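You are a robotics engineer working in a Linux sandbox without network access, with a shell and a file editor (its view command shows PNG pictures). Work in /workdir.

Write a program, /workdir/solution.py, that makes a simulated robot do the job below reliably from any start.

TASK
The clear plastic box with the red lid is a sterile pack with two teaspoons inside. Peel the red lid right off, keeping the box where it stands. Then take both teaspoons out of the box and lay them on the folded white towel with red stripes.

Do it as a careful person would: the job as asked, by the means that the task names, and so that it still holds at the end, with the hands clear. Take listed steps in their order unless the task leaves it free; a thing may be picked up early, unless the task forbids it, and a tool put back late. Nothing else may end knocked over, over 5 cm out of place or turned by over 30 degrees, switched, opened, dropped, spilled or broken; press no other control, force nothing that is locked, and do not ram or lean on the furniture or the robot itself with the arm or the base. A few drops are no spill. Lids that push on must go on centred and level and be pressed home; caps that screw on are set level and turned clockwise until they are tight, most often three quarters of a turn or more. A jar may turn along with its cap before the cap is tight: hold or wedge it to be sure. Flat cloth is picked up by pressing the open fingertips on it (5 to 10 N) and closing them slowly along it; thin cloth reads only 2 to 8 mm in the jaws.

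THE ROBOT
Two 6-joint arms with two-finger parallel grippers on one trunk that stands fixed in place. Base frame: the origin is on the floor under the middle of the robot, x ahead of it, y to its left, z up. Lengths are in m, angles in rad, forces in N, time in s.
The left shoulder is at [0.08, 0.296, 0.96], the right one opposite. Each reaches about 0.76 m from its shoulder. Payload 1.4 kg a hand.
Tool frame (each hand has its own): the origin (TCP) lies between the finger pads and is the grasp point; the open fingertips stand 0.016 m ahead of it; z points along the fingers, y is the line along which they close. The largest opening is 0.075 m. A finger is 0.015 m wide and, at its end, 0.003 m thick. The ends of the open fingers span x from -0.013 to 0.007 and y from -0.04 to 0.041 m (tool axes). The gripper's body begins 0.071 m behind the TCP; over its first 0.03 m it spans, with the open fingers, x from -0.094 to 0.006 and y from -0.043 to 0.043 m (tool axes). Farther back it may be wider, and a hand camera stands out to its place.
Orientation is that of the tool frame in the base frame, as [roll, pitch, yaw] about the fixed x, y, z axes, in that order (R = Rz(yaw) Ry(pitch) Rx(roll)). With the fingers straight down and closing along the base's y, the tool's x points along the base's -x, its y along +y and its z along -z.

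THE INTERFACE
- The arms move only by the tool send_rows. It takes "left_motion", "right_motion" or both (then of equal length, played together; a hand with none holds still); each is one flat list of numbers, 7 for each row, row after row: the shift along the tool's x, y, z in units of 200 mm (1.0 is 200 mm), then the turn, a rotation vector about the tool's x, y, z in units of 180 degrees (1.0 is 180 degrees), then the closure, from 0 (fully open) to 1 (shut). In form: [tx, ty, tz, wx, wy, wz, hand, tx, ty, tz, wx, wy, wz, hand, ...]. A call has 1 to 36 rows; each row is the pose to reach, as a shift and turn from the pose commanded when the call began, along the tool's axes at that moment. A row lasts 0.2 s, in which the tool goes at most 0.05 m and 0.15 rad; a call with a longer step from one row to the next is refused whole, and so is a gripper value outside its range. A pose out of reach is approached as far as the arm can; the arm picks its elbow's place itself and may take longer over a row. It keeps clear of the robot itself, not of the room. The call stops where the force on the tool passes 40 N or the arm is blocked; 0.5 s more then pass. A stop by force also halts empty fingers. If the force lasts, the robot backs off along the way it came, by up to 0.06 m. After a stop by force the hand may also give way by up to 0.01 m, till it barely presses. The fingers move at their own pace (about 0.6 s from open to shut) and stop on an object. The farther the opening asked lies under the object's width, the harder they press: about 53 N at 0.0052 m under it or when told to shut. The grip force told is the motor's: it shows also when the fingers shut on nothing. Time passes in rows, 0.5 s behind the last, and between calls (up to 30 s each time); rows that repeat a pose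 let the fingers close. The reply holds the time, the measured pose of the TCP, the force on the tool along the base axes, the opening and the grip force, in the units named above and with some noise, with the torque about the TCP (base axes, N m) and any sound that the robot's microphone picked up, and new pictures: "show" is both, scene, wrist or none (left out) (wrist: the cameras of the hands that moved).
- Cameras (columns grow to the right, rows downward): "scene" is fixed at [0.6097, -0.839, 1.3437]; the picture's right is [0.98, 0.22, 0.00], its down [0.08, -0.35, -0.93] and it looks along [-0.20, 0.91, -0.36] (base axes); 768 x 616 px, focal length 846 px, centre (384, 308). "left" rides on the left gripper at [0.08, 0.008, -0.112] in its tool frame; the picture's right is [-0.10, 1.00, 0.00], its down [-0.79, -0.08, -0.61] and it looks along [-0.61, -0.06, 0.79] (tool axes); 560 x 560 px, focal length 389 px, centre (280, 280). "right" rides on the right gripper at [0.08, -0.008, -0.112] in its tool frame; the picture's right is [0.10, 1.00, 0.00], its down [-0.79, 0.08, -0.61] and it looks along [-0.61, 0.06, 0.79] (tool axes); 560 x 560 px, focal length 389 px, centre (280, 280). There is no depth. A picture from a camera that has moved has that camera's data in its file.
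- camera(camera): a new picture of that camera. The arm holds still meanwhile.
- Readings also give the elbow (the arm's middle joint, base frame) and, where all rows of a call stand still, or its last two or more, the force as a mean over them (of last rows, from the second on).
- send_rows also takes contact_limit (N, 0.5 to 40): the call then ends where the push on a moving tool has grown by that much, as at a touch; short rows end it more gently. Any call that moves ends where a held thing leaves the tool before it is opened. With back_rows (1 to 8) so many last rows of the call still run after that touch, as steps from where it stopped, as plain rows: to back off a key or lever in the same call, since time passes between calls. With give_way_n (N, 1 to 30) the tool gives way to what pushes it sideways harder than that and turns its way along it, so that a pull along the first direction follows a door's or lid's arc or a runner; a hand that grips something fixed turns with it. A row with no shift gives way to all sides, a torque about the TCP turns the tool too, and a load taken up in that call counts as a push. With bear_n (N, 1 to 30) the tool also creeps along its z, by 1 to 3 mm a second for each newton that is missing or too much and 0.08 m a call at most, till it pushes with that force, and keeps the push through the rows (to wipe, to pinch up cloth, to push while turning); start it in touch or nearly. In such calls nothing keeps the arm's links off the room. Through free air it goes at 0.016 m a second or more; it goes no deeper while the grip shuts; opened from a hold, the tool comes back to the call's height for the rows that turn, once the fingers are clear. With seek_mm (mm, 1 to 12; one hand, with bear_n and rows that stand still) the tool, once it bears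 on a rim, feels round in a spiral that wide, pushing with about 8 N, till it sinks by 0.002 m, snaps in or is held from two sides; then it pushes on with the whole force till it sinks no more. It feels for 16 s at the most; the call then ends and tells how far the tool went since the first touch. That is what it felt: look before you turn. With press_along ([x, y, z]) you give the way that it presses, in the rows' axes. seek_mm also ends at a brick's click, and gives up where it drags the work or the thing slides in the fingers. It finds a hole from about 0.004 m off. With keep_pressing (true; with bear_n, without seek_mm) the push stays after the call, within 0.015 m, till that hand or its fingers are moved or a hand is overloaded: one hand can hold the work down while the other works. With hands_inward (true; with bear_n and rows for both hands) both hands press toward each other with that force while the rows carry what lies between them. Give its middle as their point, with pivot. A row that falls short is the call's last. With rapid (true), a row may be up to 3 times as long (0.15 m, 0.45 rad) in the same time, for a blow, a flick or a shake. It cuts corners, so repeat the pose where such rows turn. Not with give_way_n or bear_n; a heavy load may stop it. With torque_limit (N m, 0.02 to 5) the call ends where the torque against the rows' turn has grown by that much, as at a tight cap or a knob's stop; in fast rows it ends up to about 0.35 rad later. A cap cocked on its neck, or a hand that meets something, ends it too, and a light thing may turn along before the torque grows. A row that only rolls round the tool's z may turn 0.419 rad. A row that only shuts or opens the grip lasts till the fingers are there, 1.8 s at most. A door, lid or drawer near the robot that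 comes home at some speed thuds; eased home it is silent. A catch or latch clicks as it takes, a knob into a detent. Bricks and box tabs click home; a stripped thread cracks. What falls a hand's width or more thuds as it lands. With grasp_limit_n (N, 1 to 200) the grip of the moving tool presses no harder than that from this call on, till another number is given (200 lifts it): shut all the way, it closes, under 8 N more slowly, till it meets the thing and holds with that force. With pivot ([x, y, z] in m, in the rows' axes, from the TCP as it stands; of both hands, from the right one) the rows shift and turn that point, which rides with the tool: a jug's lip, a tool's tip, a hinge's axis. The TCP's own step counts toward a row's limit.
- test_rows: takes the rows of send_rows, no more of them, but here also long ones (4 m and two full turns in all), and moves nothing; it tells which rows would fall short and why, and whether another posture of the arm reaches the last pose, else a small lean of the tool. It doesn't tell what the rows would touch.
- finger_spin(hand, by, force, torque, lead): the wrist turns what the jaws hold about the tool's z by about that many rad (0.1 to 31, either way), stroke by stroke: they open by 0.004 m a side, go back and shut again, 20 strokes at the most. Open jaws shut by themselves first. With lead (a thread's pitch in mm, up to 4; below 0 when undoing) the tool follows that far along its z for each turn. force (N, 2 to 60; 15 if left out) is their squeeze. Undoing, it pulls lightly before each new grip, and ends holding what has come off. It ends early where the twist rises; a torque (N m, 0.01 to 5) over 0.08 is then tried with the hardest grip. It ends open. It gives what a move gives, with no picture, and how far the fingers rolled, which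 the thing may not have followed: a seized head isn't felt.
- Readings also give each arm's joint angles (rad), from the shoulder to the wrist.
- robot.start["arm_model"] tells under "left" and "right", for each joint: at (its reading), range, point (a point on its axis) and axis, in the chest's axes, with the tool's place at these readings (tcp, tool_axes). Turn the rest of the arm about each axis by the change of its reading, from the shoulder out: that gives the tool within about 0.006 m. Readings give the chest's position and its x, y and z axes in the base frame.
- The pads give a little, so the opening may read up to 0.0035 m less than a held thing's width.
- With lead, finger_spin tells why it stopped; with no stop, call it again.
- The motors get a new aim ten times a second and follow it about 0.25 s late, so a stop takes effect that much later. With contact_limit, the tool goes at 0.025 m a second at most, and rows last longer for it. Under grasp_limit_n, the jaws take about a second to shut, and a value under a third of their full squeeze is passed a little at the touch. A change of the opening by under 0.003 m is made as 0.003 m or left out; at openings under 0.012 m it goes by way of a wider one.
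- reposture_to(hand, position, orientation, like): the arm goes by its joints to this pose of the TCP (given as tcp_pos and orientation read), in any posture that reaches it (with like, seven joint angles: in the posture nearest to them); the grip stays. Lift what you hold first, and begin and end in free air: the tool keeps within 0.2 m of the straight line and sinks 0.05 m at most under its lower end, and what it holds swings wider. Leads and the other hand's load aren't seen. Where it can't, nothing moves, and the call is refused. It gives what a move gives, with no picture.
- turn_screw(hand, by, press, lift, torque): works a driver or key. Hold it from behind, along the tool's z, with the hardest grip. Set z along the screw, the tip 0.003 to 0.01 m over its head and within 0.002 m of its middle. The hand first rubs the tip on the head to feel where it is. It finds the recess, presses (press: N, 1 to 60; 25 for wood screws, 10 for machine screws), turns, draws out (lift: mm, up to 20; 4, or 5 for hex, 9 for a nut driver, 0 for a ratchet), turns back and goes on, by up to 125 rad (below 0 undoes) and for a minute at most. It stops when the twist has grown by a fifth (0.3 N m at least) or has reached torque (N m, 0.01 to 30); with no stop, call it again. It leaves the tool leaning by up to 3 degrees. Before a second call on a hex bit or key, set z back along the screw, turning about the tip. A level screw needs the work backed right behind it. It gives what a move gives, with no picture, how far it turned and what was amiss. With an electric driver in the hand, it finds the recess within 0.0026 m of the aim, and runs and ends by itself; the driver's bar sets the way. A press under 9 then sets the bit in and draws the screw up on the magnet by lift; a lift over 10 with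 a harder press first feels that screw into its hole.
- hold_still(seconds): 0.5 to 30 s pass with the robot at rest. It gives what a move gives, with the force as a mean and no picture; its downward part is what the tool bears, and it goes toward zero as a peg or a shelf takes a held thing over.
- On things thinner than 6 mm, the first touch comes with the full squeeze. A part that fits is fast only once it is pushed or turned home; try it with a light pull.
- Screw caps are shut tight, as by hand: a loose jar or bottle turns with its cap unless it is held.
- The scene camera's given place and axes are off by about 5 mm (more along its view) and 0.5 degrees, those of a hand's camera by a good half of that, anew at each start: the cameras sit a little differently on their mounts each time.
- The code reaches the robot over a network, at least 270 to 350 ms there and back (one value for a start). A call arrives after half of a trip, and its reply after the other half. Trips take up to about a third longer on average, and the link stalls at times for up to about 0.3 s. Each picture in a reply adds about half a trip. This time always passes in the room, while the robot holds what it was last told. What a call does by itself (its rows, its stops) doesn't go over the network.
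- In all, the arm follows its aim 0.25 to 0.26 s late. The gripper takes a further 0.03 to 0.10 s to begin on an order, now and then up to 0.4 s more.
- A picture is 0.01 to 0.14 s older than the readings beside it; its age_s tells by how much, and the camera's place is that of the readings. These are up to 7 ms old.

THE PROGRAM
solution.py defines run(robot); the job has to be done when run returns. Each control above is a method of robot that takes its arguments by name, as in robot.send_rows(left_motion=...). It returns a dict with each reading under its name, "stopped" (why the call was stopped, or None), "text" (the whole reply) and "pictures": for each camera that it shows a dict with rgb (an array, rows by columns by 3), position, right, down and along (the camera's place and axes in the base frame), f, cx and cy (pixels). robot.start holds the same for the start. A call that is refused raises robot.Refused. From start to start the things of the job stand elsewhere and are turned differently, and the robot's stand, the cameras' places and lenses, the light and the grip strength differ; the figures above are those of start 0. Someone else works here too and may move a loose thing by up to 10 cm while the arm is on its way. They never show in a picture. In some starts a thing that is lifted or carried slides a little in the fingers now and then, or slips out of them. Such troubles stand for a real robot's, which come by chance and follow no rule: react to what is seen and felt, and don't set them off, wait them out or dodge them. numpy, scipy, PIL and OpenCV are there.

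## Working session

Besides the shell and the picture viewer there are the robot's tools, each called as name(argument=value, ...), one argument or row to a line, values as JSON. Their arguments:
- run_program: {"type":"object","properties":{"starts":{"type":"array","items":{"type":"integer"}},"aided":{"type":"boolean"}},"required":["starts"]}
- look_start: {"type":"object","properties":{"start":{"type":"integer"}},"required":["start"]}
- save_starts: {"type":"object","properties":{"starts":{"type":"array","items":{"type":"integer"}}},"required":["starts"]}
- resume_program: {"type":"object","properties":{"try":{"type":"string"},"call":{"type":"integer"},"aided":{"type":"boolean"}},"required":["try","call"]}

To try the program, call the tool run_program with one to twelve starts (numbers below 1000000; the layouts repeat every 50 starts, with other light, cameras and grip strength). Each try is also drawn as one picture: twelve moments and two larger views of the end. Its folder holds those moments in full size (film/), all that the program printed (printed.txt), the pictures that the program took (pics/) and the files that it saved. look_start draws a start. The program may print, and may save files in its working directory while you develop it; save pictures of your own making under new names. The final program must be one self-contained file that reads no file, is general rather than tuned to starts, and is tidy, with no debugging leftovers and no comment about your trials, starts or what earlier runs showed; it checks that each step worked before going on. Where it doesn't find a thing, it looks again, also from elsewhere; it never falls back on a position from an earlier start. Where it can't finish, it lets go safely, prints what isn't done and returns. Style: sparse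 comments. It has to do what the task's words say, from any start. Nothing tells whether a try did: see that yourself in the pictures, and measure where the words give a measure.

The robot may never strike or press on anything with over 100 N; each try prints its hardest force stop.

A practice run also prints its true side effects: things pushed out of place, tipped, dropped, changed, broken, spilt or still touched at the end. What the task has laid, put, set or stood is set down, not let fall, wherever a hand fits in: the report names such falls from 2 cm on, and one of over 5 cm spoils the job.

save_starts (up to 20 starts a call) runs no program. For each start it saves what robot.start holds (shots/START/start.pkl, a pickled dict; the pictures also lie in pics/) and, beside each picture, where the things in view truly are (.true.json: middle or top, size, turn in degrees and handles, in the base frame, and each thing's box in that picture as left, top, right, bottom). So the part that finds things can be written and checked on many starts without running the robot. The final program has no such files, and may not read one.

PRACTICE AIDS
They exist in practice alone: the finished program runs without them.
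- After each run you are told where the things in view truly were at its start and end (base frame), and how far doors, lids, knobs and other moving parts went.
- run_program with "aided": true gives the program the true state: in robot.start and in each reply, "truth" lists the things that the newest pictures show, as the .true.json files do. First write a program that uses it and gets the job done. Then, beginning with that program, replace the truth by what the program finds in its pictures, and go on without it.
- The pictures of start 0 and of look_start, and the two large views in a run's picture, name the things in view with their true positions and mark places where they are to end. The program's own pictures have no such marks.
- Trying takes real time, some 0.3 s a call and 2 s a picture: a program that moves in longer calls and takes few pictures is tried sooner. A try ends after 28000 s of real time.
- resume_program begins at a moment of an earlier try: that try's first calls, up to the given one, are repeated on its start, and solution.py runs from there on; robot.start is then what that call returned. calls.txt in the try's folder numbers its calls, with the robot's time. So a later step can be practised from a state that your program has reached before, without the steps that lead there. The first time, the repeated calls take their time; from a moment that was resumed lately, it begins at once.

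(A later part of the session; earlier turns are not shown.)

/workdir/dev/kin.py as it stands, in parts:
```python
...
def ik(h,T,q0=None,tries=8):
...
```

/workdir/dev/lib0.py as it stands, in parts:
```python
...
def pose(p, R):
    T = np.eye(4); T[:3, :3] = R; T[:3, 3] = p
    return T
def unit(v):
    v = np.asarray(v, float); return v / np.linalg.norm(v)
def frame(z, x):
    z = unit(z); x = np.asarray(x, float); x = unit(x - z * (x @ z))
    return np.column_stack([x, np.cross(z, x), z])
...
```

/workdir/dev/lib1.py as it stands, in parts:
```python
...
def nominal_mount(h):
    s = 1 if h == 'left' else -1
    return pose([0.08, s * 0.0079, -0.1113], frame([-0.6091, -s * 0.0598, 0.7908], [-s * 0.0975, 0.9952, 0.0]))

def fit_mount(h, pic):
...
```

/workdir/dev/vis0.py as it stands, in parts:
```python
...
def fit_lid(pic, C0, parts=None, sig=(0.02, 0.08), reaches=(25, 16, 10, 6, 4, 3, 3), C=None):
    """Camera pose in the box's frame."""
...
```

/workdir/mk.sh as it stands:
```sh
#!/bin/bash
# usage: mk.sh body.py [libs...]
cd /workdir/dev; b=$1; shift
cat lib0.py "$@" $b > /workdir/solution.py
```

View /tmp/a.png

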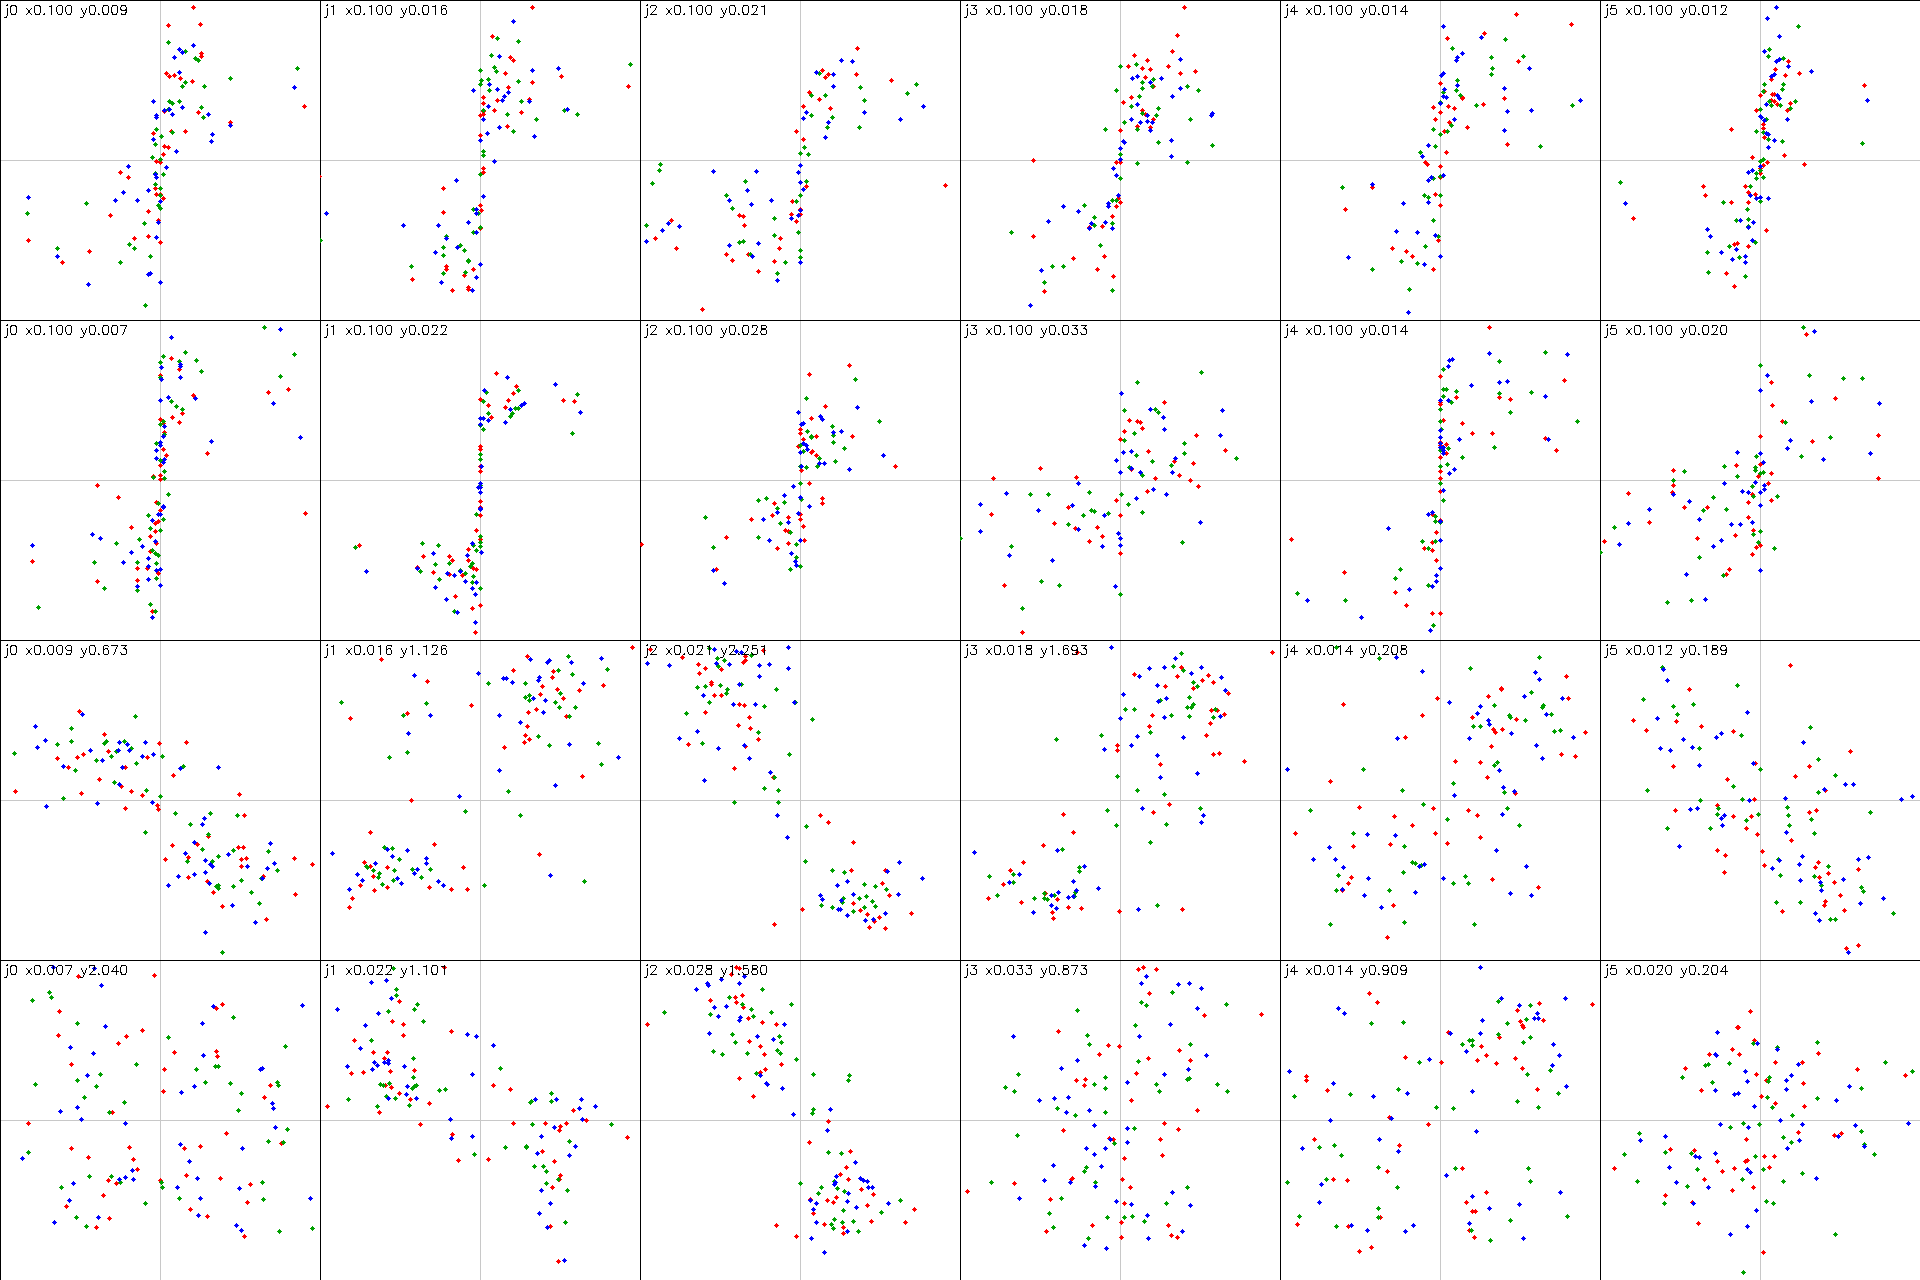

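```bash
cd /workdir/dev; cat > t7.py <<'E'
from kin import *
def aim(yaw, dip, side):
    y, d = np.radians(yaw), np.radians(dip)
    return frame([np.cos(y) * np.cos(d), np.sin(y) * np.cos(d), -np.sin(d)], [-side * np.sin(y), side * np.cos(y), 0])
def fwd(yaw,dip,up=-1):
    y, d = np.radians(yaw), np.radians(dip)
    z=[np.cos(y) * np.cos(d), np.sin(y) * np.cos(d), -np.sin(d)]
    return frame(z,up*np.array([np.cos(y)*np.sin(d),np.sin(y)*np.sin(d),np.cos(d)]))
for bx,by in [(0.5,0.08),(0.5,0.18),(0.55,0.08),(0.55,0.18)]:
    print('box',bx,by)
    for h,name,p,R in [('left','hold 0',(bx-0.066,by,0.91),fwd(0,0)),('left','hold 10',(bx-0.066,by,0.91),fwd(0,10)),('left','prehold 10',(bx-0.11,by,0.91),fwd(0,10)),('left','prehold 10 hi',(bx-0.12,by,1.0),fwd(0,10)),
          ('right','hold 10',(bx-0.066,by,0.91),fwd(0,10)),('right','hold up 50',(bx-0.066,by,0.92),fwd(0,50,1)),
          ('right','pinch 90',(bx-0.04,by-0.058,0.962),aim(90,15,1)),('right','pinch 75',(bx-0.04,by-0.058,0.962),aim(75,15,1)),('right','pinch 75 lift',(bx-0.04,by-0.058,1.03),aim(75,25,1)),
          ('left','spoon 70',(bx-0.02,by,0.92),fwd(0,70)),('left','spoon 70 hi',(bx-0.04,by,1.02),fwd(0,70)),('left','spoon 60 hi',(bx-0.04,by,1.02),fwd(0,60)),
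          ('right','spoon 50',(bx-0.02,by,0.92),fwd(0,50)),]:
        q,e=ik(h,pose(p,R),tries=4); print('  ',h,name,q,round(e,4))
print('towel')
for tx,ty in [(0.49,-0.19),(0.435,-0.205),(0.497,-0.218),(0.617,-0.077),(0.579,-0.14),(0.518,-0.156),(0.48,0.02)]:
    az=np.degrees(np.arctan2(ty-0.3,tx-0.06)); r=np.hypot(ty-0.3,tx-0.06)
    for z in (0.935,1.0):
        ok=[d for d in range(80,10,-5) if ik('left',pose((tx,ty,z),fwd(az,d)),tries=1)[1]<1e-3]
        print(tx,ty,z,round(r,3),ok[:1],ok[-1:])
for r in np.arange(0.42,0.72,0.02):
    print(round(r,2),[next((d for d in range(90,10,-2) if ik('left',pose((0.06+r,0.3,z),fwd(0,d)),tries=1)[1]<1e-3),None) for z in (0.92,0.96,1.0,1.04)])
E
python3 t7.py
```

```text
box 0.5 0.08
   left hold 0 [ 0.8141  0.496   2.551  -1.4763  2.3848  0.    ] 0.0
   left hold 10 [ 0.7902  0.3086  2.4961 -0.9885  2.3456  0.1736] 0.0
   left prehold 10 [ 0.9019  0.2202  2.6131 -0.9856  2.4536  0.2162] 0.0
   left prehold 10 hi [ 0.9305 -0.1276  2.4742 -0.489   2.4811  0.229 ] 0.0
   right hold 10 [ 1.0502  0.6389  1.8851 -0.6127  2.595   0.294 ] 0.0
   right hold up 50 [ 1.0563  0.727   1.3497  0.7576  2.1968 -2.0595] 0.0267
   right pinch 90 [ 0.3489  0.6919  1.5818 -0.0382  0.4329  0.9524] 0.0
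   right pinch 75 [ 0.3701  0.5545  1.8879 -0.4458  0.677   1.231 ] 0.0
   right pinch 75 lift [0.3885 0.4337 1.5936 0.1997 0.765  1.0636] 0.0
   left spoon 70 [0.4981 0.6781 1.1475 1.0063 1.7349 0.4724] 0.0
   left spoon 70 hi [0.5197 0.692  0.7169 1.4265 1.7414 0.4933] 0.0
   left spoon 60 hi [0.5548 0.4685 1.1148 1.102  1.8372 0.4925] 0.0
   right spoon 50 [0.8311 0.8966 0.8538 0.8763 2.0655 0.6982] 0.0
box 0.5 0.18
   left hold 0 [ 0.5227  0.3396  2.8008 -1.5359  2.0956  0.0164] 0.0065
   left hold 10 [ 0.5033  0.1538  2.7514 -1.1359  2.0657  0.0954] 0.0
   left prehold 10 [ 0.604   0.028   2.896  -1.1422  2.1642  0.1193] 0.0
   left prehold 10 hi [ 0.6319 -0.458   2.7151 -0.4713  2.1915  0.1265] 0.0
   right hold 10 [ 1.1447  0.9252  1.3266 -0.2778  2.6831  0.3653] 0.0
   right hold up 50 [ 1.1293  1.243   0.3867  1.2051  2.2018 -2.0595] 0.0112
   right pinch 90 [ 0.5323  0.8407  1.3629 -0.1471  0.5875  1.1568] 0.0
   right pinch 75 [ 0.5675  0.702   1.6566 -0.4393  0.86    1.3381] 0.0
   right pinch 75 lift [0.5814 0.6067 1.3532 0.169  0.9237 1.2108] 0.0
   left spoon 70 [0.2884 0.5021 1.4288 0.8748 1.6681 0.2718] 0.0
   left spoon 70 hi [0.3025 0.4475 1.1099 1.2497 1.6728 0.2852] 0.0
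   left spoon 60 hi [0.3259 0.2665 1.4001 0.9744 1.7315 0.2848] 0.0
   right spoon 50 [0.943  1.25   0.2402 1.0453 2.108  0.7537] 0.0328
box 0.55 0.08
   left hold 0 [ 0.7066  0.5607  2.3943 -1.3843  2.2773  0.    ] 0.0
   left hold 10 [ 0.6875  0.4104  2.3389 -0.9543  2.2458  0.1417] 0.0
   left prehold 10 [ 0.7766  0.3206  2.4785 -0.9861  2.3325  0.169 ] 0.0
   left prehold 10 hi [ 0.7994  0.0043  2.3652 -0.5512  2.3546  0.1767] 0.0
   right hold 10 [ 0.9568  0.7222  1.7467 -0.6012  2.5063  0.2415] 0.0
   right hold up 50 [ 0.9829  0.8885  1.0594  0.8852  2.1874 -2.0595] 0.0416
   right pinch 90 [0.316  0.8768 1.2381 0.1674 0.4075 0.9012] 0.0
   right pinch 75 [ 0.3322  0.7034  1.6232 -0.3094  0.6427  1.2048] 0.0
   right pinch 75 lift [0.3492 0.6246 1.2945 0.3341 0.7342 1.0279] 0.0
   left spoon 70 [0.4508 0.9454 0.6774 1.202  1.7203 0.4269] 0.0
   left spoon 70 hi [0.4684 0.9326 0.3048 1.5359 1.7253 0.4394] 0.014
   left spoon 60 hi [0.4976 0.7123 0.7242 1.2355 1.8117 0.4397] 0.0
   right spoon 50 [0.7635 1.2217 0.2402 1.1175 2.0302 0.6269] 0.004
box 0.55 0.18
   left hold 0 [ 0.4357  0.4663  2.6278 -1.5234  2.0064  0.    ] 0.0
   left hold 10 [ 0.4211  0.2805  2.5702 -1.0891  1.985   0.0776] 0.0
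   left prehold 10 [ 0.4919  0.1697  2.7305 -1.1321  2.0545  0.0928] 0.0
   left prehold 10 hi [ 0.5112 -0.2443  2.5937 -0.5792  2.0734  0.0971] 0.0
   right hold 10 [ 1.0618  1.0189  1.1614 -0.2624  2.6059  0.3016] 0.0
   right hold up 50 [ 1.0659  1.3321  0.2402  1.1903  2.1914 -2.0595] 0.0329
   right pinch 90 [0.4869 1.0406 0.9768 0.0734 0.5477 1.1161] 0.0
   right pinch 75 [ 0.5156  0.8517  1.3777 -0.2938  0.8114  1.3136] 0.0
   right pinch 75 lift [0.5291 0.8096 1.0065 0.3352 0.8797 1.1748] 0.0
   left spoon 70 [0.2581 0.7156 1.0876 0.9999 1.6581 0.2432] 0.0
   left spoon 70 hi [0.2694 0.7347 0.6454 1.4239 1.6619 0.2539] 0.0
   left spoon 60 hi [0.288  0.474  1.1134 1.0485 1.7132 0.2512] 0.0
   right spoon 50 [0.8771 1.2758 0.2401 0.9155 2.0713 0.6641] 0.0497
towel
0.49 -0.19 0.935 0.652 [40] [15]
0.49 -0.19 1.0 0.652 [35] [15]
0.435 -0.205 0.935 0.629 [45] [15]
0.435 -0.205 1.0 0.629 [40] [15]
0.497 -0.218 0.935 0.678 [35] [15]
0.497 -0.218 1.0 0.678 [30] [15]
0.617 -0.077 0.935 0.673 [35] [15]
0.617 -0.077 1.0 0.673 [30] [15]
0.579 -0.14 0.935 0.68 [35] [15]
0.579 -0.14 1.0 0.68 [30] [15]
0.518 -0.156 0.935 0.646 [40] [15]
0.518 -0.156 1.0 0.646 [35] [15]
0.48 0.02 0.935 0.505 [75] [15]
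0.48 0.02 1.0 0.505 [65] [15]
0.42 [90, 88, 82, 74]
0.44 [90, 84, 78, 72]
0.46 [86, 82, 76, 70]
0.48 [82, 78, 72, 66]
0.5 [78, 74, 68, 62]
0.52 [74, 68, 64, 58]
0.54 [68, 64, 60, 54]
0.56 [64, 60, 56, 50]
0.58 [60, 56, 52, 46]
0.6 [56, 52, 48, 42]
0.62 [52, 48, 44, 38]
0.64 [46, 44, 40, 34]
0.66 [42, 38, 34, 30]
0.68 [36, 34, 30, 26]
0.7 [32, 28, 26, 20]
```

```bash
cd /workdir/dev; cat > arm.py <<'E'

PLAY = np.array([0.004, 0.009, 0.009, 0.007, 0.007, 0.006])

def twist(A, B):
    """Shift and turn from pose A to pose B, in the base axes."""
    return np.r_[B[:3, 3] - A[:3, 3], Rot.from_matrix(B[:3, :3] @ A[:3, :3].T).as_rotvec()]

def spin(w):
    return cv2.Rodrigues(np.asarray(w, float))[0]

class Arm:
    def __init__(self, name, start):
        m = start['arm_model'][name]
        self.name = name
        self.used = [i for i, a in enumerate(m['axis']) if any(a)]
        chest = np.array(start['chest position'])
        self.axis = np.array([unit(m['axis'][i]) for i in self.used])
        self.point = np.array(m['point'])[self.used] + chest
        self.zero = np.array(m['at'])[self.used]
        self.lo, self.hi = np.array(m['range'])[self.used].T
        self.lo[2] = max(self.lo[2], 0.25)
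        self.tool = pose(np.array(m['tcp']) + chest, Rot.from_matrix(np.array(m['tool_axes']).T).as_matrix())
        self.mount = nominal_mount(name)
        self.offset, self.shift = np.zeros(6), np.zeros(3)
        self.read(start)
        self.aim, self.grip = self.q.copy(), 0.0

    def chain(self, q):
        T, axes, points = np.eye(4), [], []
        for a, p, angle in zip(self.axis, self.point, q - self.zero):
            axes.append(T[:3, :3] @ a)
            points.append(T[:3, :3] @ p + T[:3, 3])
            R = spin(a * angle)
            T = T @ pose(p - R @ p, R)
        T = T @ self.tool
        return T, np.hstack([np.cross(axes, T[:3, 3] - np.array(points)), axes]).T

    def solve(self, T, q, limits=True):
        weight = np.array([1, 1, 1, 0.2, 0.2, 0.2])
        for _ in range(40):
            E, J = self.chain(q)
            e, J = twist(E, T) * weight, J * weight[:, None]
            if np.abs(e).max() < 2e-5:
                break
            q = q + np.clip(np.linalg.solve(J.T @ J + 2e-5 * np.eye(6), J.T @ e), -0.3, 0.3)
            if limits:
                q = np.clip(q, self.lo + self.offset + 0.015, self.hi + self.offset - 0.015)
        return q, np.linalg.norm(e)

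    def read(self, r):
        T = pose(r[self.name + '_tcp_pos'], Rot.from_euler('xyz', r[self.name + '_orientation']).as_matrix())
        self.q = self.solve(T, np.array(r[self.name + '_joint angles'])[self.used], False)[0]
        self.width, self.force = r[self.name + '_width'], np.array(r[self.name + '_wrist_force'])

    def at(self, q=None):
        """True pose of the TCP."""
        T = self.chain((self.q if q is None else q) + self.offset)[0]
        T[:3, 3] += self.shift
        return T

    def joints_for(self, T, q):
        q, err = self.solve(pose(T[:3, 3] - self.shift, T[:3, :3]), q + self.offset)
        return q - self.offset, err

    def learn(self, T):
        """Take T as the true pose of the TCP now."""
        spread = np.array([0.01, 0.01, 0.015, 0.03, 0.03, 0.05, 0.003, 0.003, 0.003])
        for _ in range(2):
            J = np.hstack([self.chain(self.q + self.offset)[1], np.eye(6, 3)]) * spread
            x = spread * (np.linalg.pinv(J) @ twist(self.at(), T))
            self.offset, self.shift = self.offset + x[:6], self.shift + x[6:]

    def plan(self, goals, step=0.035, turn=0.11, start=None):
        """Joint aims along straight lines through the goals, leading each joint by its dead band."""
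        q, prev, aims = self.q, self.at(), []
        lead = np.clip(self.aim - q, -PLAY, PLAY)
        for T in goals:
            d = twist(prev, T)
            n = max(1, int(np.ceil(max(np.linalg.norm(d[:3]) / step, np.linalg.norm(d[3:]) / turn))))
            for k in range(1, n + 1):
                nxt, err = self.joints_for(pose(prev[:3, 3] + d[:3] * k / n, spin(d[3:] * k / n) @ prev[:3, :3]), q)
                if err > 0.004:
                    raise ValueError(f'out of reach {err:.3f} {nxt}')
                lead = np.clip(lead + (nxt - q) * 8, -PLAY, PLAY)
                q = nxt
                aims.append(q + lead)
            prev = T
        return aims

    def rows(self, aims):
        base, out, prev = np.linalg.inv(self.chain(self.aim)[0]), [], self.aim
        for aim in aims:
            d = twist(self.chain(prev)[0], self.chain(aim)[0])
            n = max(1, int(np.ceil(max(np.linalg.norm(d[:3]) / 0.047, np.linalg.norm(d[3:]) / 0.14))))
            for k in range(1, n + 1):
                D = base @ self.chain(prev + (aim - prev) * k / n)[0]
                out.append([*(D[:3, 3] / 0.2), *(Rot.from_matrix(D[:3, :3]).as_rotvec() / np.pi), self.grip])
            prev = aim
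        return out

class Rig:
    def __init__(self, robot):
        self.robot, self.last = robot, robot.start
        self.left, self.right = Arm('left', robot.start), Arm('right', robot.start)
        self.B = None

    def take(self, r):
        self.last = r
        self.left.read(r); self.right.read(r)
        return r

    def say(self, arm, tag, goal=None):
        r = self.last; T = arm.at(); Tb = T if self.B is None else np.linalg.inv(self.B) @ T
        e = '' if goal is None else f' err={twist(goal, T)[:3]*1000}'
        with np.printoptions(precision=1):
            print(f"[{r['time']:.1f}] {tag} {arm.name} p={Tb[:3,3]*1000}{'' if goal is None else ' err='+str(twist(goal, T)[:3]*1000)} lead={twist(T, arm.at(arm.aim))[:3]*1000} F={arm.force} w={arm.width} g={r[arm.name+'_grasp_force']} {r['stopped'] or ''}")
        extra = [l for l in r['text'].split('\n') if not l.startswith(('left', 'right', 'time', 'chest'))]
        if extra: print('    ', extra)
        if r.get('truth'):
            s = '; '.join(f"{t['name']} {t['centre']} y{t['yaw']:.0f} t{t['tilt']}" for t in r['truth'] if t['name'] in ('lid', 'food box', 'teaspoon') and t['centre'][2] > 0.8)
            if s != getattr(self, 'told', None): print('      T:', s)
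            self.told = s

    def send(self, arm, aims, free=True, **kw):
        while aims:
            part, aims = aims[:28], aims[28:]
            opts = kw if not aims else {k: v for k, v in kw.items() if k != 'show'}
            r = self.take(self.robot.send_rows(**{arm.name + '_motion': [float(v) for row in arm.rows(part) for v in row]}, **opts))
            arm.aim = part[-1]
            if r['stopped']:
                arm.aim = arm.q.copy()
                break
        if free:
            arm.aim = arm.q + np.clip(arm.aim - arm.q, -1.7 * PLAY, 1.7 * PLAY)
        return r

    def move(self, arm, *goals, width=None, step=0.035, turn=0.11, rest=1, tag='move', **kw):
        if width is not None:
            arm.grip = float(np.clip(1 - width / 0.075, 0, 1))
        aims = arm.plan(goals, step, turn)
        r = self.send(arm, aims + aims[-1:] * rest, **kw)
        self.say(arm, tag, goals[-1])
        return r

    def push(self, arm, d, w=(0, 0, 0), n=4, rest=1, **kw):
        """Move the aim itself, for work in contact."""
        A = arm.at(arm.aim); q = arm.aim; aims = []
        for k in range(1, n + 1):
            q = arm.joints_for(pose(A[:3, 3] + np.array(d) * k / n, spin(np.array(w) * k / n) @ A[:3, :3]), q)[0]
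            aims.append(q)
        r = self.send(arm, aims + aims[-1:] * rest, free=False, **kw)
        self.say(arm, 'push')
        return r

    def jaws(self, arm, width, **kw):
        arm.grip = float(np.clip(1 - width / 0.075, 0, 1))
        r = self.send(arm, [arm.aim] * 2, free=False, **kw)
        self.say(arm, 'jaws')
        return r

    def look(self, arm, sig=(0.02, 0.08), reaches=(25, 16, 10, 6, 4, 3, 3)):
        pic = self.last['pictures'][arm.name]
        C0 = np.linalg.inv(self.B) @ arm.at() @ arm.mount
        C, q, m = fit_lid(pic, C0, sig=sig, reaches=reaches)
        if C is None or q < 0.3:
            print('look failed', q); return None
        T = self.B @ C @ np.linalg.inv(arm.mount); d = twist(arm.at(), T)
        arm.learn(T)
        with np.printoptions(precision=1):
            print(f'    look q={q:.2f} m={m:.2f} change={d[:3]*1000} {np.degrees(d[3:])} offset={np.degrees(arm.offset)} {arm.shift*1000}')
        return T, q

def fwd(yaw, dip):
    y, d = np.radians(yaw), np.radians(dip)
    return frame([np.cos(y) * np.cos(d), np.sin(y) * np.cos(d), -np.sin(d)], [-np.cos(y) * np.sin(d), -np.sin(y) * np.sin(d), -np.cos(d)])
def up(T, dz):
    return pose(T[:3, 3] + [0, 0, dz], T[:3, :3])
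E
cat > e4.py <<'E'

import pickle
def run(robot):
    g = Rig(robot); L, R = g.left, g.right
    c = [t for t in robot.start['truth'] if t['name'] == 'lid'][0]['centre']; B = g.B = pose([c[0], c[1], 0.9], np.eye(3))
    log = []
    for a in (L, R): g.move(a, up(a.at(), 0.13))
    home = L.at()
    for a, views in [(L, [((-0.13, 0.03, 0.15), fwd(-15, 55)), ((-0.10, 0, 0.14), fwd(0, 55)), ((-0.05, 0, 0.12), fwd(0, 55)), ((-0.02, 0, 0.10), fwd(0, 55)), ((-0.04, 0, 0.13), fwd(-25, 60)),
                          ((-0.11, 0, 0.12), fwd(0, 40)), ((-0.12, 0, 0.12), fwd(0, 25)), ((-0.12, 0, 0.09), fwd(0, 25)), ((-0.14, 0.0, 0.09), fwd(0, 10)), ((-0.12, 0, 0.07), fwd(0, 10)),
                          ((-0.12, 0.05, 0.15), fwd(-30, 40)), ((-0.08, 0.06, 0.14), fwd(-50, 50)), ((-0.1, -0.04, 0.14), fwd(10, 45)), ((-0.13, 0.03, 0.15), fwd(-15, 55))]),
                     (R, [((-0.12, -0.12, 0.16), fwd(45, 45)), ((-0.08, -0.09, 0.13), fwd(45, 40)), ((-0.08, -0.14, 0.16), aim(60, 25, 1)), ((-0.07, -0.12, 0.12), aim(75, 25, 1)), ((-0.06, -0.12, 0.10), aim(75, 15, 1)),
                          ((-0.05, -0.09, 0.08), aim(75, 15, 1)), ((-0.05, -0.08, 0.065), aim(75, 15, 1)), ((-0.05, -0.08, 0.065), aim(90, 15, 1)), ((-0.05, -0.09, 0.09), aim(90, 30, 1)), ((-0.08, -0.14, 0.16), aim(60, 25, 1))])]:
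        for i, (p, Rm) in enumerate(views):
            g.move(a, B @ pose(p, Rm), show='wrist', width=0.075 if a is L or i < 3 else 0.04)
            pic = g.last['pictures'][a.name]
            if i == 0:
                a.mount, sc, e = fit_mount(a.name, pic); print('mount', a.mount[:3, 3], sc, e, fit_mount(a.name, robot.start['pictures'][a.name])[0][:3, 3])
            res = g.look(a)
            log.append((a.name, a.q.copy(), a.mount, res, np.array(g.last[a.name + '_wrist_force'])))
        if a is L: g.move(L, home)
    pickle.dump(({k: v for k, v in robot.start.items() if k != 'pictures'}, B, log), open('log.pkl', 'wb'))
    print('\n' * 3 + '.' * 2000)
E
../mk.sh e4.py vis0.py lib1.py arm.py
```

```text
(no output)
```

run_program(
  starts=[0,1,2],
  aided=true,
)

```text
start 0: the program crashed; ended at 35 s after 16 calls; force stops 0; side effects: none; picture: runs/006_start0/film.png
truly, at the start (base frame, m): food box middle [0.5, 0.08, 0.93], turned 0.0 degrees; teaspoon middle [0.5, 0.092, 0.912], turned 1.0 degrees; folded tea towel middle [0.527, -0.12, 0.908], turned 149.0 degrees; teaspoon middle [0.5, 0.068, 0.911], turned 1.0 degrees; lid middle [0.5, 0.08, 0.959], turned 0.0 degrees; cutlery drawer middle [0.573, 0.356, 0.726], slid to 0.0 (shut 0.0, open 0.42); mug middle [0.67, 0.265, 0.947], turned -150.0 degrees; mug middle [0.68, 0.14, 0.947], turned 160.0 degrees; crockery cupboard door middle [0.377, -0.232, 0.475], turned to 0.0 degrees (shut 0.0, open 100.0)
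truly, at the end (base frame, m): food box middle [0.5, 0.08, 0.93], turned 0.0 degrees; teaspoon middle [0.5, 0.092, 0.912], turned 1.0 degrees; folded tea towel middle [0.527, -0.12, 0.908], turned 149.0 degrees; teaspoon middle [0.5, 0.068, 0.911], turned 1.0 degrees; lid middle [0.5, 0.08, 0.959], turned 0.0 degrees; mug middle [0.68, 0.14, 0.947], turned 160.0 degrees; mug middle [0.67, 0.265, 0.947], turned -150.0 degrees
truly, parts that move: cutlery drawer slides from 0 (shut) to 420 (open) mm: 0 at the start, 0 to 0 on the way, 0 at the end; crockery cupboard door turns from 0 (shut) to 100 (open) degrees: 0 at the start, 0 to 0 on the way, 0 at the end
120.2    0.2  120.7] err=[-0.2  0.2  0.7] lead=[-1.3  0.9  0.3] F=[ 4.3 -5.1  1.9] w=0.0751 g=0.1 
    look q=0.84 m=0.12 change=[-0.2 -0.7  1. ] [0.4 0.1 0.2] offset=[ 0.9 -1.1  0.2 -2.   1.3  4.2] [-10.1  -0.5  -4.4]
[20.2] move left p=[-119.7   -0.8   90.5] err=[ 0.3 -0.8  0.5] lead=[-0.4  2.  -6.3] F=[ 0.2 -3.6  3. ] w=0.0751 g=0.0 
    look q=0.74 m=0.25 change=[-2.   0.1  0.6] [-0.2  0.  -0.5] offset=[ 0.9 -1.3  0.3 -2.2  0.8  4. ] [-11.3   0.9  -4.3]
[22.2] move left p=[-138.6   -0.5   90.1] err=[ 1.4 -0.5  0.1] lead=[-2.7  1.8 -5.2] F=[1.1 0.8 2.5] w=0.0751 g=0.0 
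    look q=0.74 m=0.17 change=[0.7 1.6 2.5] [0.5 1.3 0.1] offset=[ 0.6 -1.5 -0.5  0.9  0.3  5.2] [-10.5   1.1   0.6]
[23.8] move left p=[-119.2    0.8   67.8] err=[ 0.8  0.8 -2.2] lead=[-1.   0.9 -3.3] F=[-0.6 -0.6  2.8] w=0.0751 g=0.1 
    look q=0.44 m=0.29 change=[-7.2  4.4 -1.3] [ 1.1  1.1 -4.3] offset=[ 0.4 -2.5  0.8  1.  -4.   3.6] [-13.2  10.7   4.1]
[26.6] move left p=[-119.9   50.4  148.9] err=[ 0.1  0.4 -1.1] lead=[ 1.5 -0.5 -0.5] F=[-3.2  0.8 -3.1] w=0.0751 g=0.1 
    look q=0.85 m=0.12 change=[19.8 -5.2 -0.6] [ 0.7 -3.4  3. ] offset=[ 0.8 -1.4  1.1 -3.  -0.   4. ] [-9.5  4.1  0.9]
[29.0] move left p=[-79.1  59.5 141.3] err=[ 0.9 -0.5  1.3] lead=[ 0.2  0.9 -2. ] F=[-2.1 -0.2 -0.6] w=0.0751 g=0.1 
    look q=0.79 m=0.10 change=[ 2.   3.3 -2.5] [-1.7  0.1  0.3] offset=[ 0.  -1.4  1.6 -4.1 -1.6  4.6] [-9.9  7.8 -1.5]
[32.4] move left p=[-100.5  -40.   143. ] err=[-0.5 -0.   3. ] lead=[ 0.6 -1.3 -3.9] F=[-3.2  4.9 -3.4] w=0.0751 g=0.1 
    look q=0.88 m=0.11 change=[-2.1 -2.9 -0.8] [ 1.7 -0.9 -0.2] offset=[ 0.7 -1.2  1.7 -4.2  0.2  4.1] [-11.6   5.   -1.9]
[34.8] move left p=[-132.4   29.8  150.8] err=[-2.4 -0.2  0.8] lead=[-0.6  2.9 -1.5] F=[ 3.2 -3.8  4.1] w=0.0751 g=0.0 
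    look q=0.93 m=0.08 change=[-0.7 -2.7  4. ] [0.3 0.3 0.1] offset=[ 1.  -1.   1.1 -3.3  0.4  4.3] [-10.4   2.4   0.9]
Traceback (most recent call last):
  File "solution.py", line 409, in run
    if a is L: g.move(L, home)
               ~~~~~~^^^^^^^^^
  File "solution.py", line 351, in move
    aims = arm.plan(goals, step, turn)
  File "solution.py", line 294, in plan
    raise ValueError(f'out of reach {err:.3f} {nxt}')
ValueError: out of reach 0.008 [0.1729 0.1285 1.5395 1.5209 1.5666 0.111 ]

start 1: the program ran to its end; ended at 62 s after 27 calls; force stops 0; side effects: none; picture: runs/006_start1/film.png
truly, at the start (base frame, m): food box middle [0.55, 0.13, 0.93], turned 0.0 degrees; teaspoon middle [0.55, 0.142, 0.912], turned 1.0 degrees; folded tea towel middle [0.49, -0.191, 0.908], turned -176.0 degrees; teaspoon middle [0.55, 0.118, 0.911], turned 1.0 degrees; lid middle [0.55, 0.13, 0.959], turned 0.0 degrees; cutlery drawer middle [0.623, 0.406, 0.726], slid to 0.0 (shut 0.0, open 0.42); crockery cupboard door middle [0.427, -0.182, 0.475], turned to 0.0 degrees (shut 0.0, open 100.0)
truly, at the end (base frame, m): food box middle [0.55, 0.13, 0.93], turned 0.0 degrees; teaspoon middle [0.55, 0.142, 0.912], turned 1.0 degrees; folded tea towel middle [0.49, -0.191, 0.908], turned -176.0 degrees; teaspoon middle [0.55, 0.118, 0.911], turned 1.0 degrees; lid middle [0.55, 0.13, 0.959], turned 0.0 degrees; mug middle [0.73, 0.19, 0.947], turned 160.0 degrees; dish cloth middle [0.835, -0.035, 0.906], its own corners [[0.742, -0.178, 0.903], [0.748, -0.178, 0.909], [0.78, 0.122, 0.909], [0.777, 0.121, 0.903]], 52% lying open; mug middle [0.72, 0.315, 0.947], turned -150.0 degrees
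truly, parts that move: cutlery drawer slides from 0 (shut) to 420 (open) mm: 0 at the start, 0 to 0 on the way, 0 at the end; crockery cupboard door turns from 0 (shut) to 100 (open) degrees: 0 at the start, 0 to 0 on the way, 0 at the end

    look q=0.78 m=0.09 change=[-2.9 -0.   0.5] [0.2 0.3 0.5] offset=[ 0.6 -1.   0.9 -3.6  0.1 -2.3] [-12.3  -2.9  -4.1]
[58.6] move right p=[-50.6 -89.5  84.9] err=[-0.6  0.5 -5.1] lead=[-0.3  0.8  1.4] F=[10.1  2.   2.3] w=0.04 g=0.0 
    look q=0.64 m=0.21 change=[ 8.5  4.3 15.3] [ 2.3 -2.6 -1.1] offset=[ 0.4 -1.5 -0.  -7.4 -0.3  0. ] [-14.   -2.2  -4.3]
[61.1] move right p=[ -84.3 -142.4  148. ] err=[ -4.3  -2.4 -12. ] lead=[ 2.5 -1.   5.5] F=[-5.4 -0.2 -2.6] w=0.04 g=0.1 
look failed 0



............................................................................................................................................................................................................................................................................................................................................................................................................................................................................................................................................................................................................................................................................................................................................................................................................................................................................................................................................................................................................................................................................................................................................................................................................................................................................................................................................................................................................................................................................................................................................................................................................................................................................................................................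....................................................................................................................................................................................................................................................................................................................................................

start 2: the program ran to its end; ended at 58 s after 27 calls; force stops 0; side effects: none; picture: runs/006_start2/film.png
truly, at the start (base frame, m): food box middle [0.5, 0.13, 0.93], turned 0.0 degrees; teaspoon middle [0.5, 0.142, 0.912], turned 1.0 degrees; folded tea towel middle [0.465, -0.166, 0.908], turned 66.0 degrees; teaspoon middle [0.5, 0.118, 0.911], turned 1.0 degrees; cutlery drawer middle [0.573, 0.406, 0.726], slid to 0.0 (shut 0.0, open 0.42); lid middle [0.5, 0.13, 0.959], turned 0.0 degrees; mug middle [0.68, 0.19, 0.947], turned 160.0 degrees
truly, at the end (base frame, m): food box middle [0.5, 0.13, 0.93], turned 0.0 degrees; teaspoon middle [0.5, 0.142, 0.912], turned 1.0 degrees; folded tea towel middle [0.465, -0.166, 0.908], turned 66.0 degrees; teaspoon middle [0.5, 0.118, 0.911], turned 1.0 degrees; lid middle [0.5, 0.13, 0.959], turned 0.0 degrees; mug middle [0.68, 0.19, 0.947], turned 160.0 degrees; dish cloth middle [0.785, -0.035, 0.906], its own corners [[0.692, -0.178, 0.903], [0.698, -0.178, 0.909], [0.73, 0.122, 0.909], [0.727, 0.121, 0.903]], 52% lying open; mug middle [0.67, 0.315, 0.947], turned -150.0 degrees
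truly, parts that move: cutlery drawer slides from 0 (shut) to 420 (open) mm: 0 at the start, 0 to 0 on the way, 0 at the end
1  0.4 -0.4] [4.5 2.2 2.3]
[55.5] move right p=[-49.  -90.7  90.4] err=[ 1.  -0.7  0.4] lead=[-2.1  1.6 -3. ] F=[ 1.  -0.6  1. ] w=0.04 g=0.0 
    look q=0.77 m=0.08 change=[ 2.3 -0.4 -1.4] [ 0.1 -0.1 -0.7] offset=[-0.4  0.7 -0.   1.2  0.6  0.3] [3.6 2.  1.3]
[57.8] move right p=[ -79.9 -140.1  159.2] err=[ 0.1 -0.1 -0.8] lead=[-1.7  0.4  1.8] F=[ 4.1 -0.1  0.4] w=0.04 g=0.1 
    look q=0.72 m=0.11 change=[-1.6  0.3  0.1] [-0.6 -0.1  0.1] offset=[-0.2  0.5 -0.1  1.9  0.9 -0.3] [3.1 2.4 2.2]



...............................................................................................................................................................................................................................................................................................................................................................................................................................................................................................................................................................................................................................................................................................................................................................................................................................................................................................................................................................................................................................................................................................................................................................................................................................................................................................................................................................................................................................................................................................................................................................................................................................................................................................................................................................................................................................................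.................................................................................................................................................................................................................................
```

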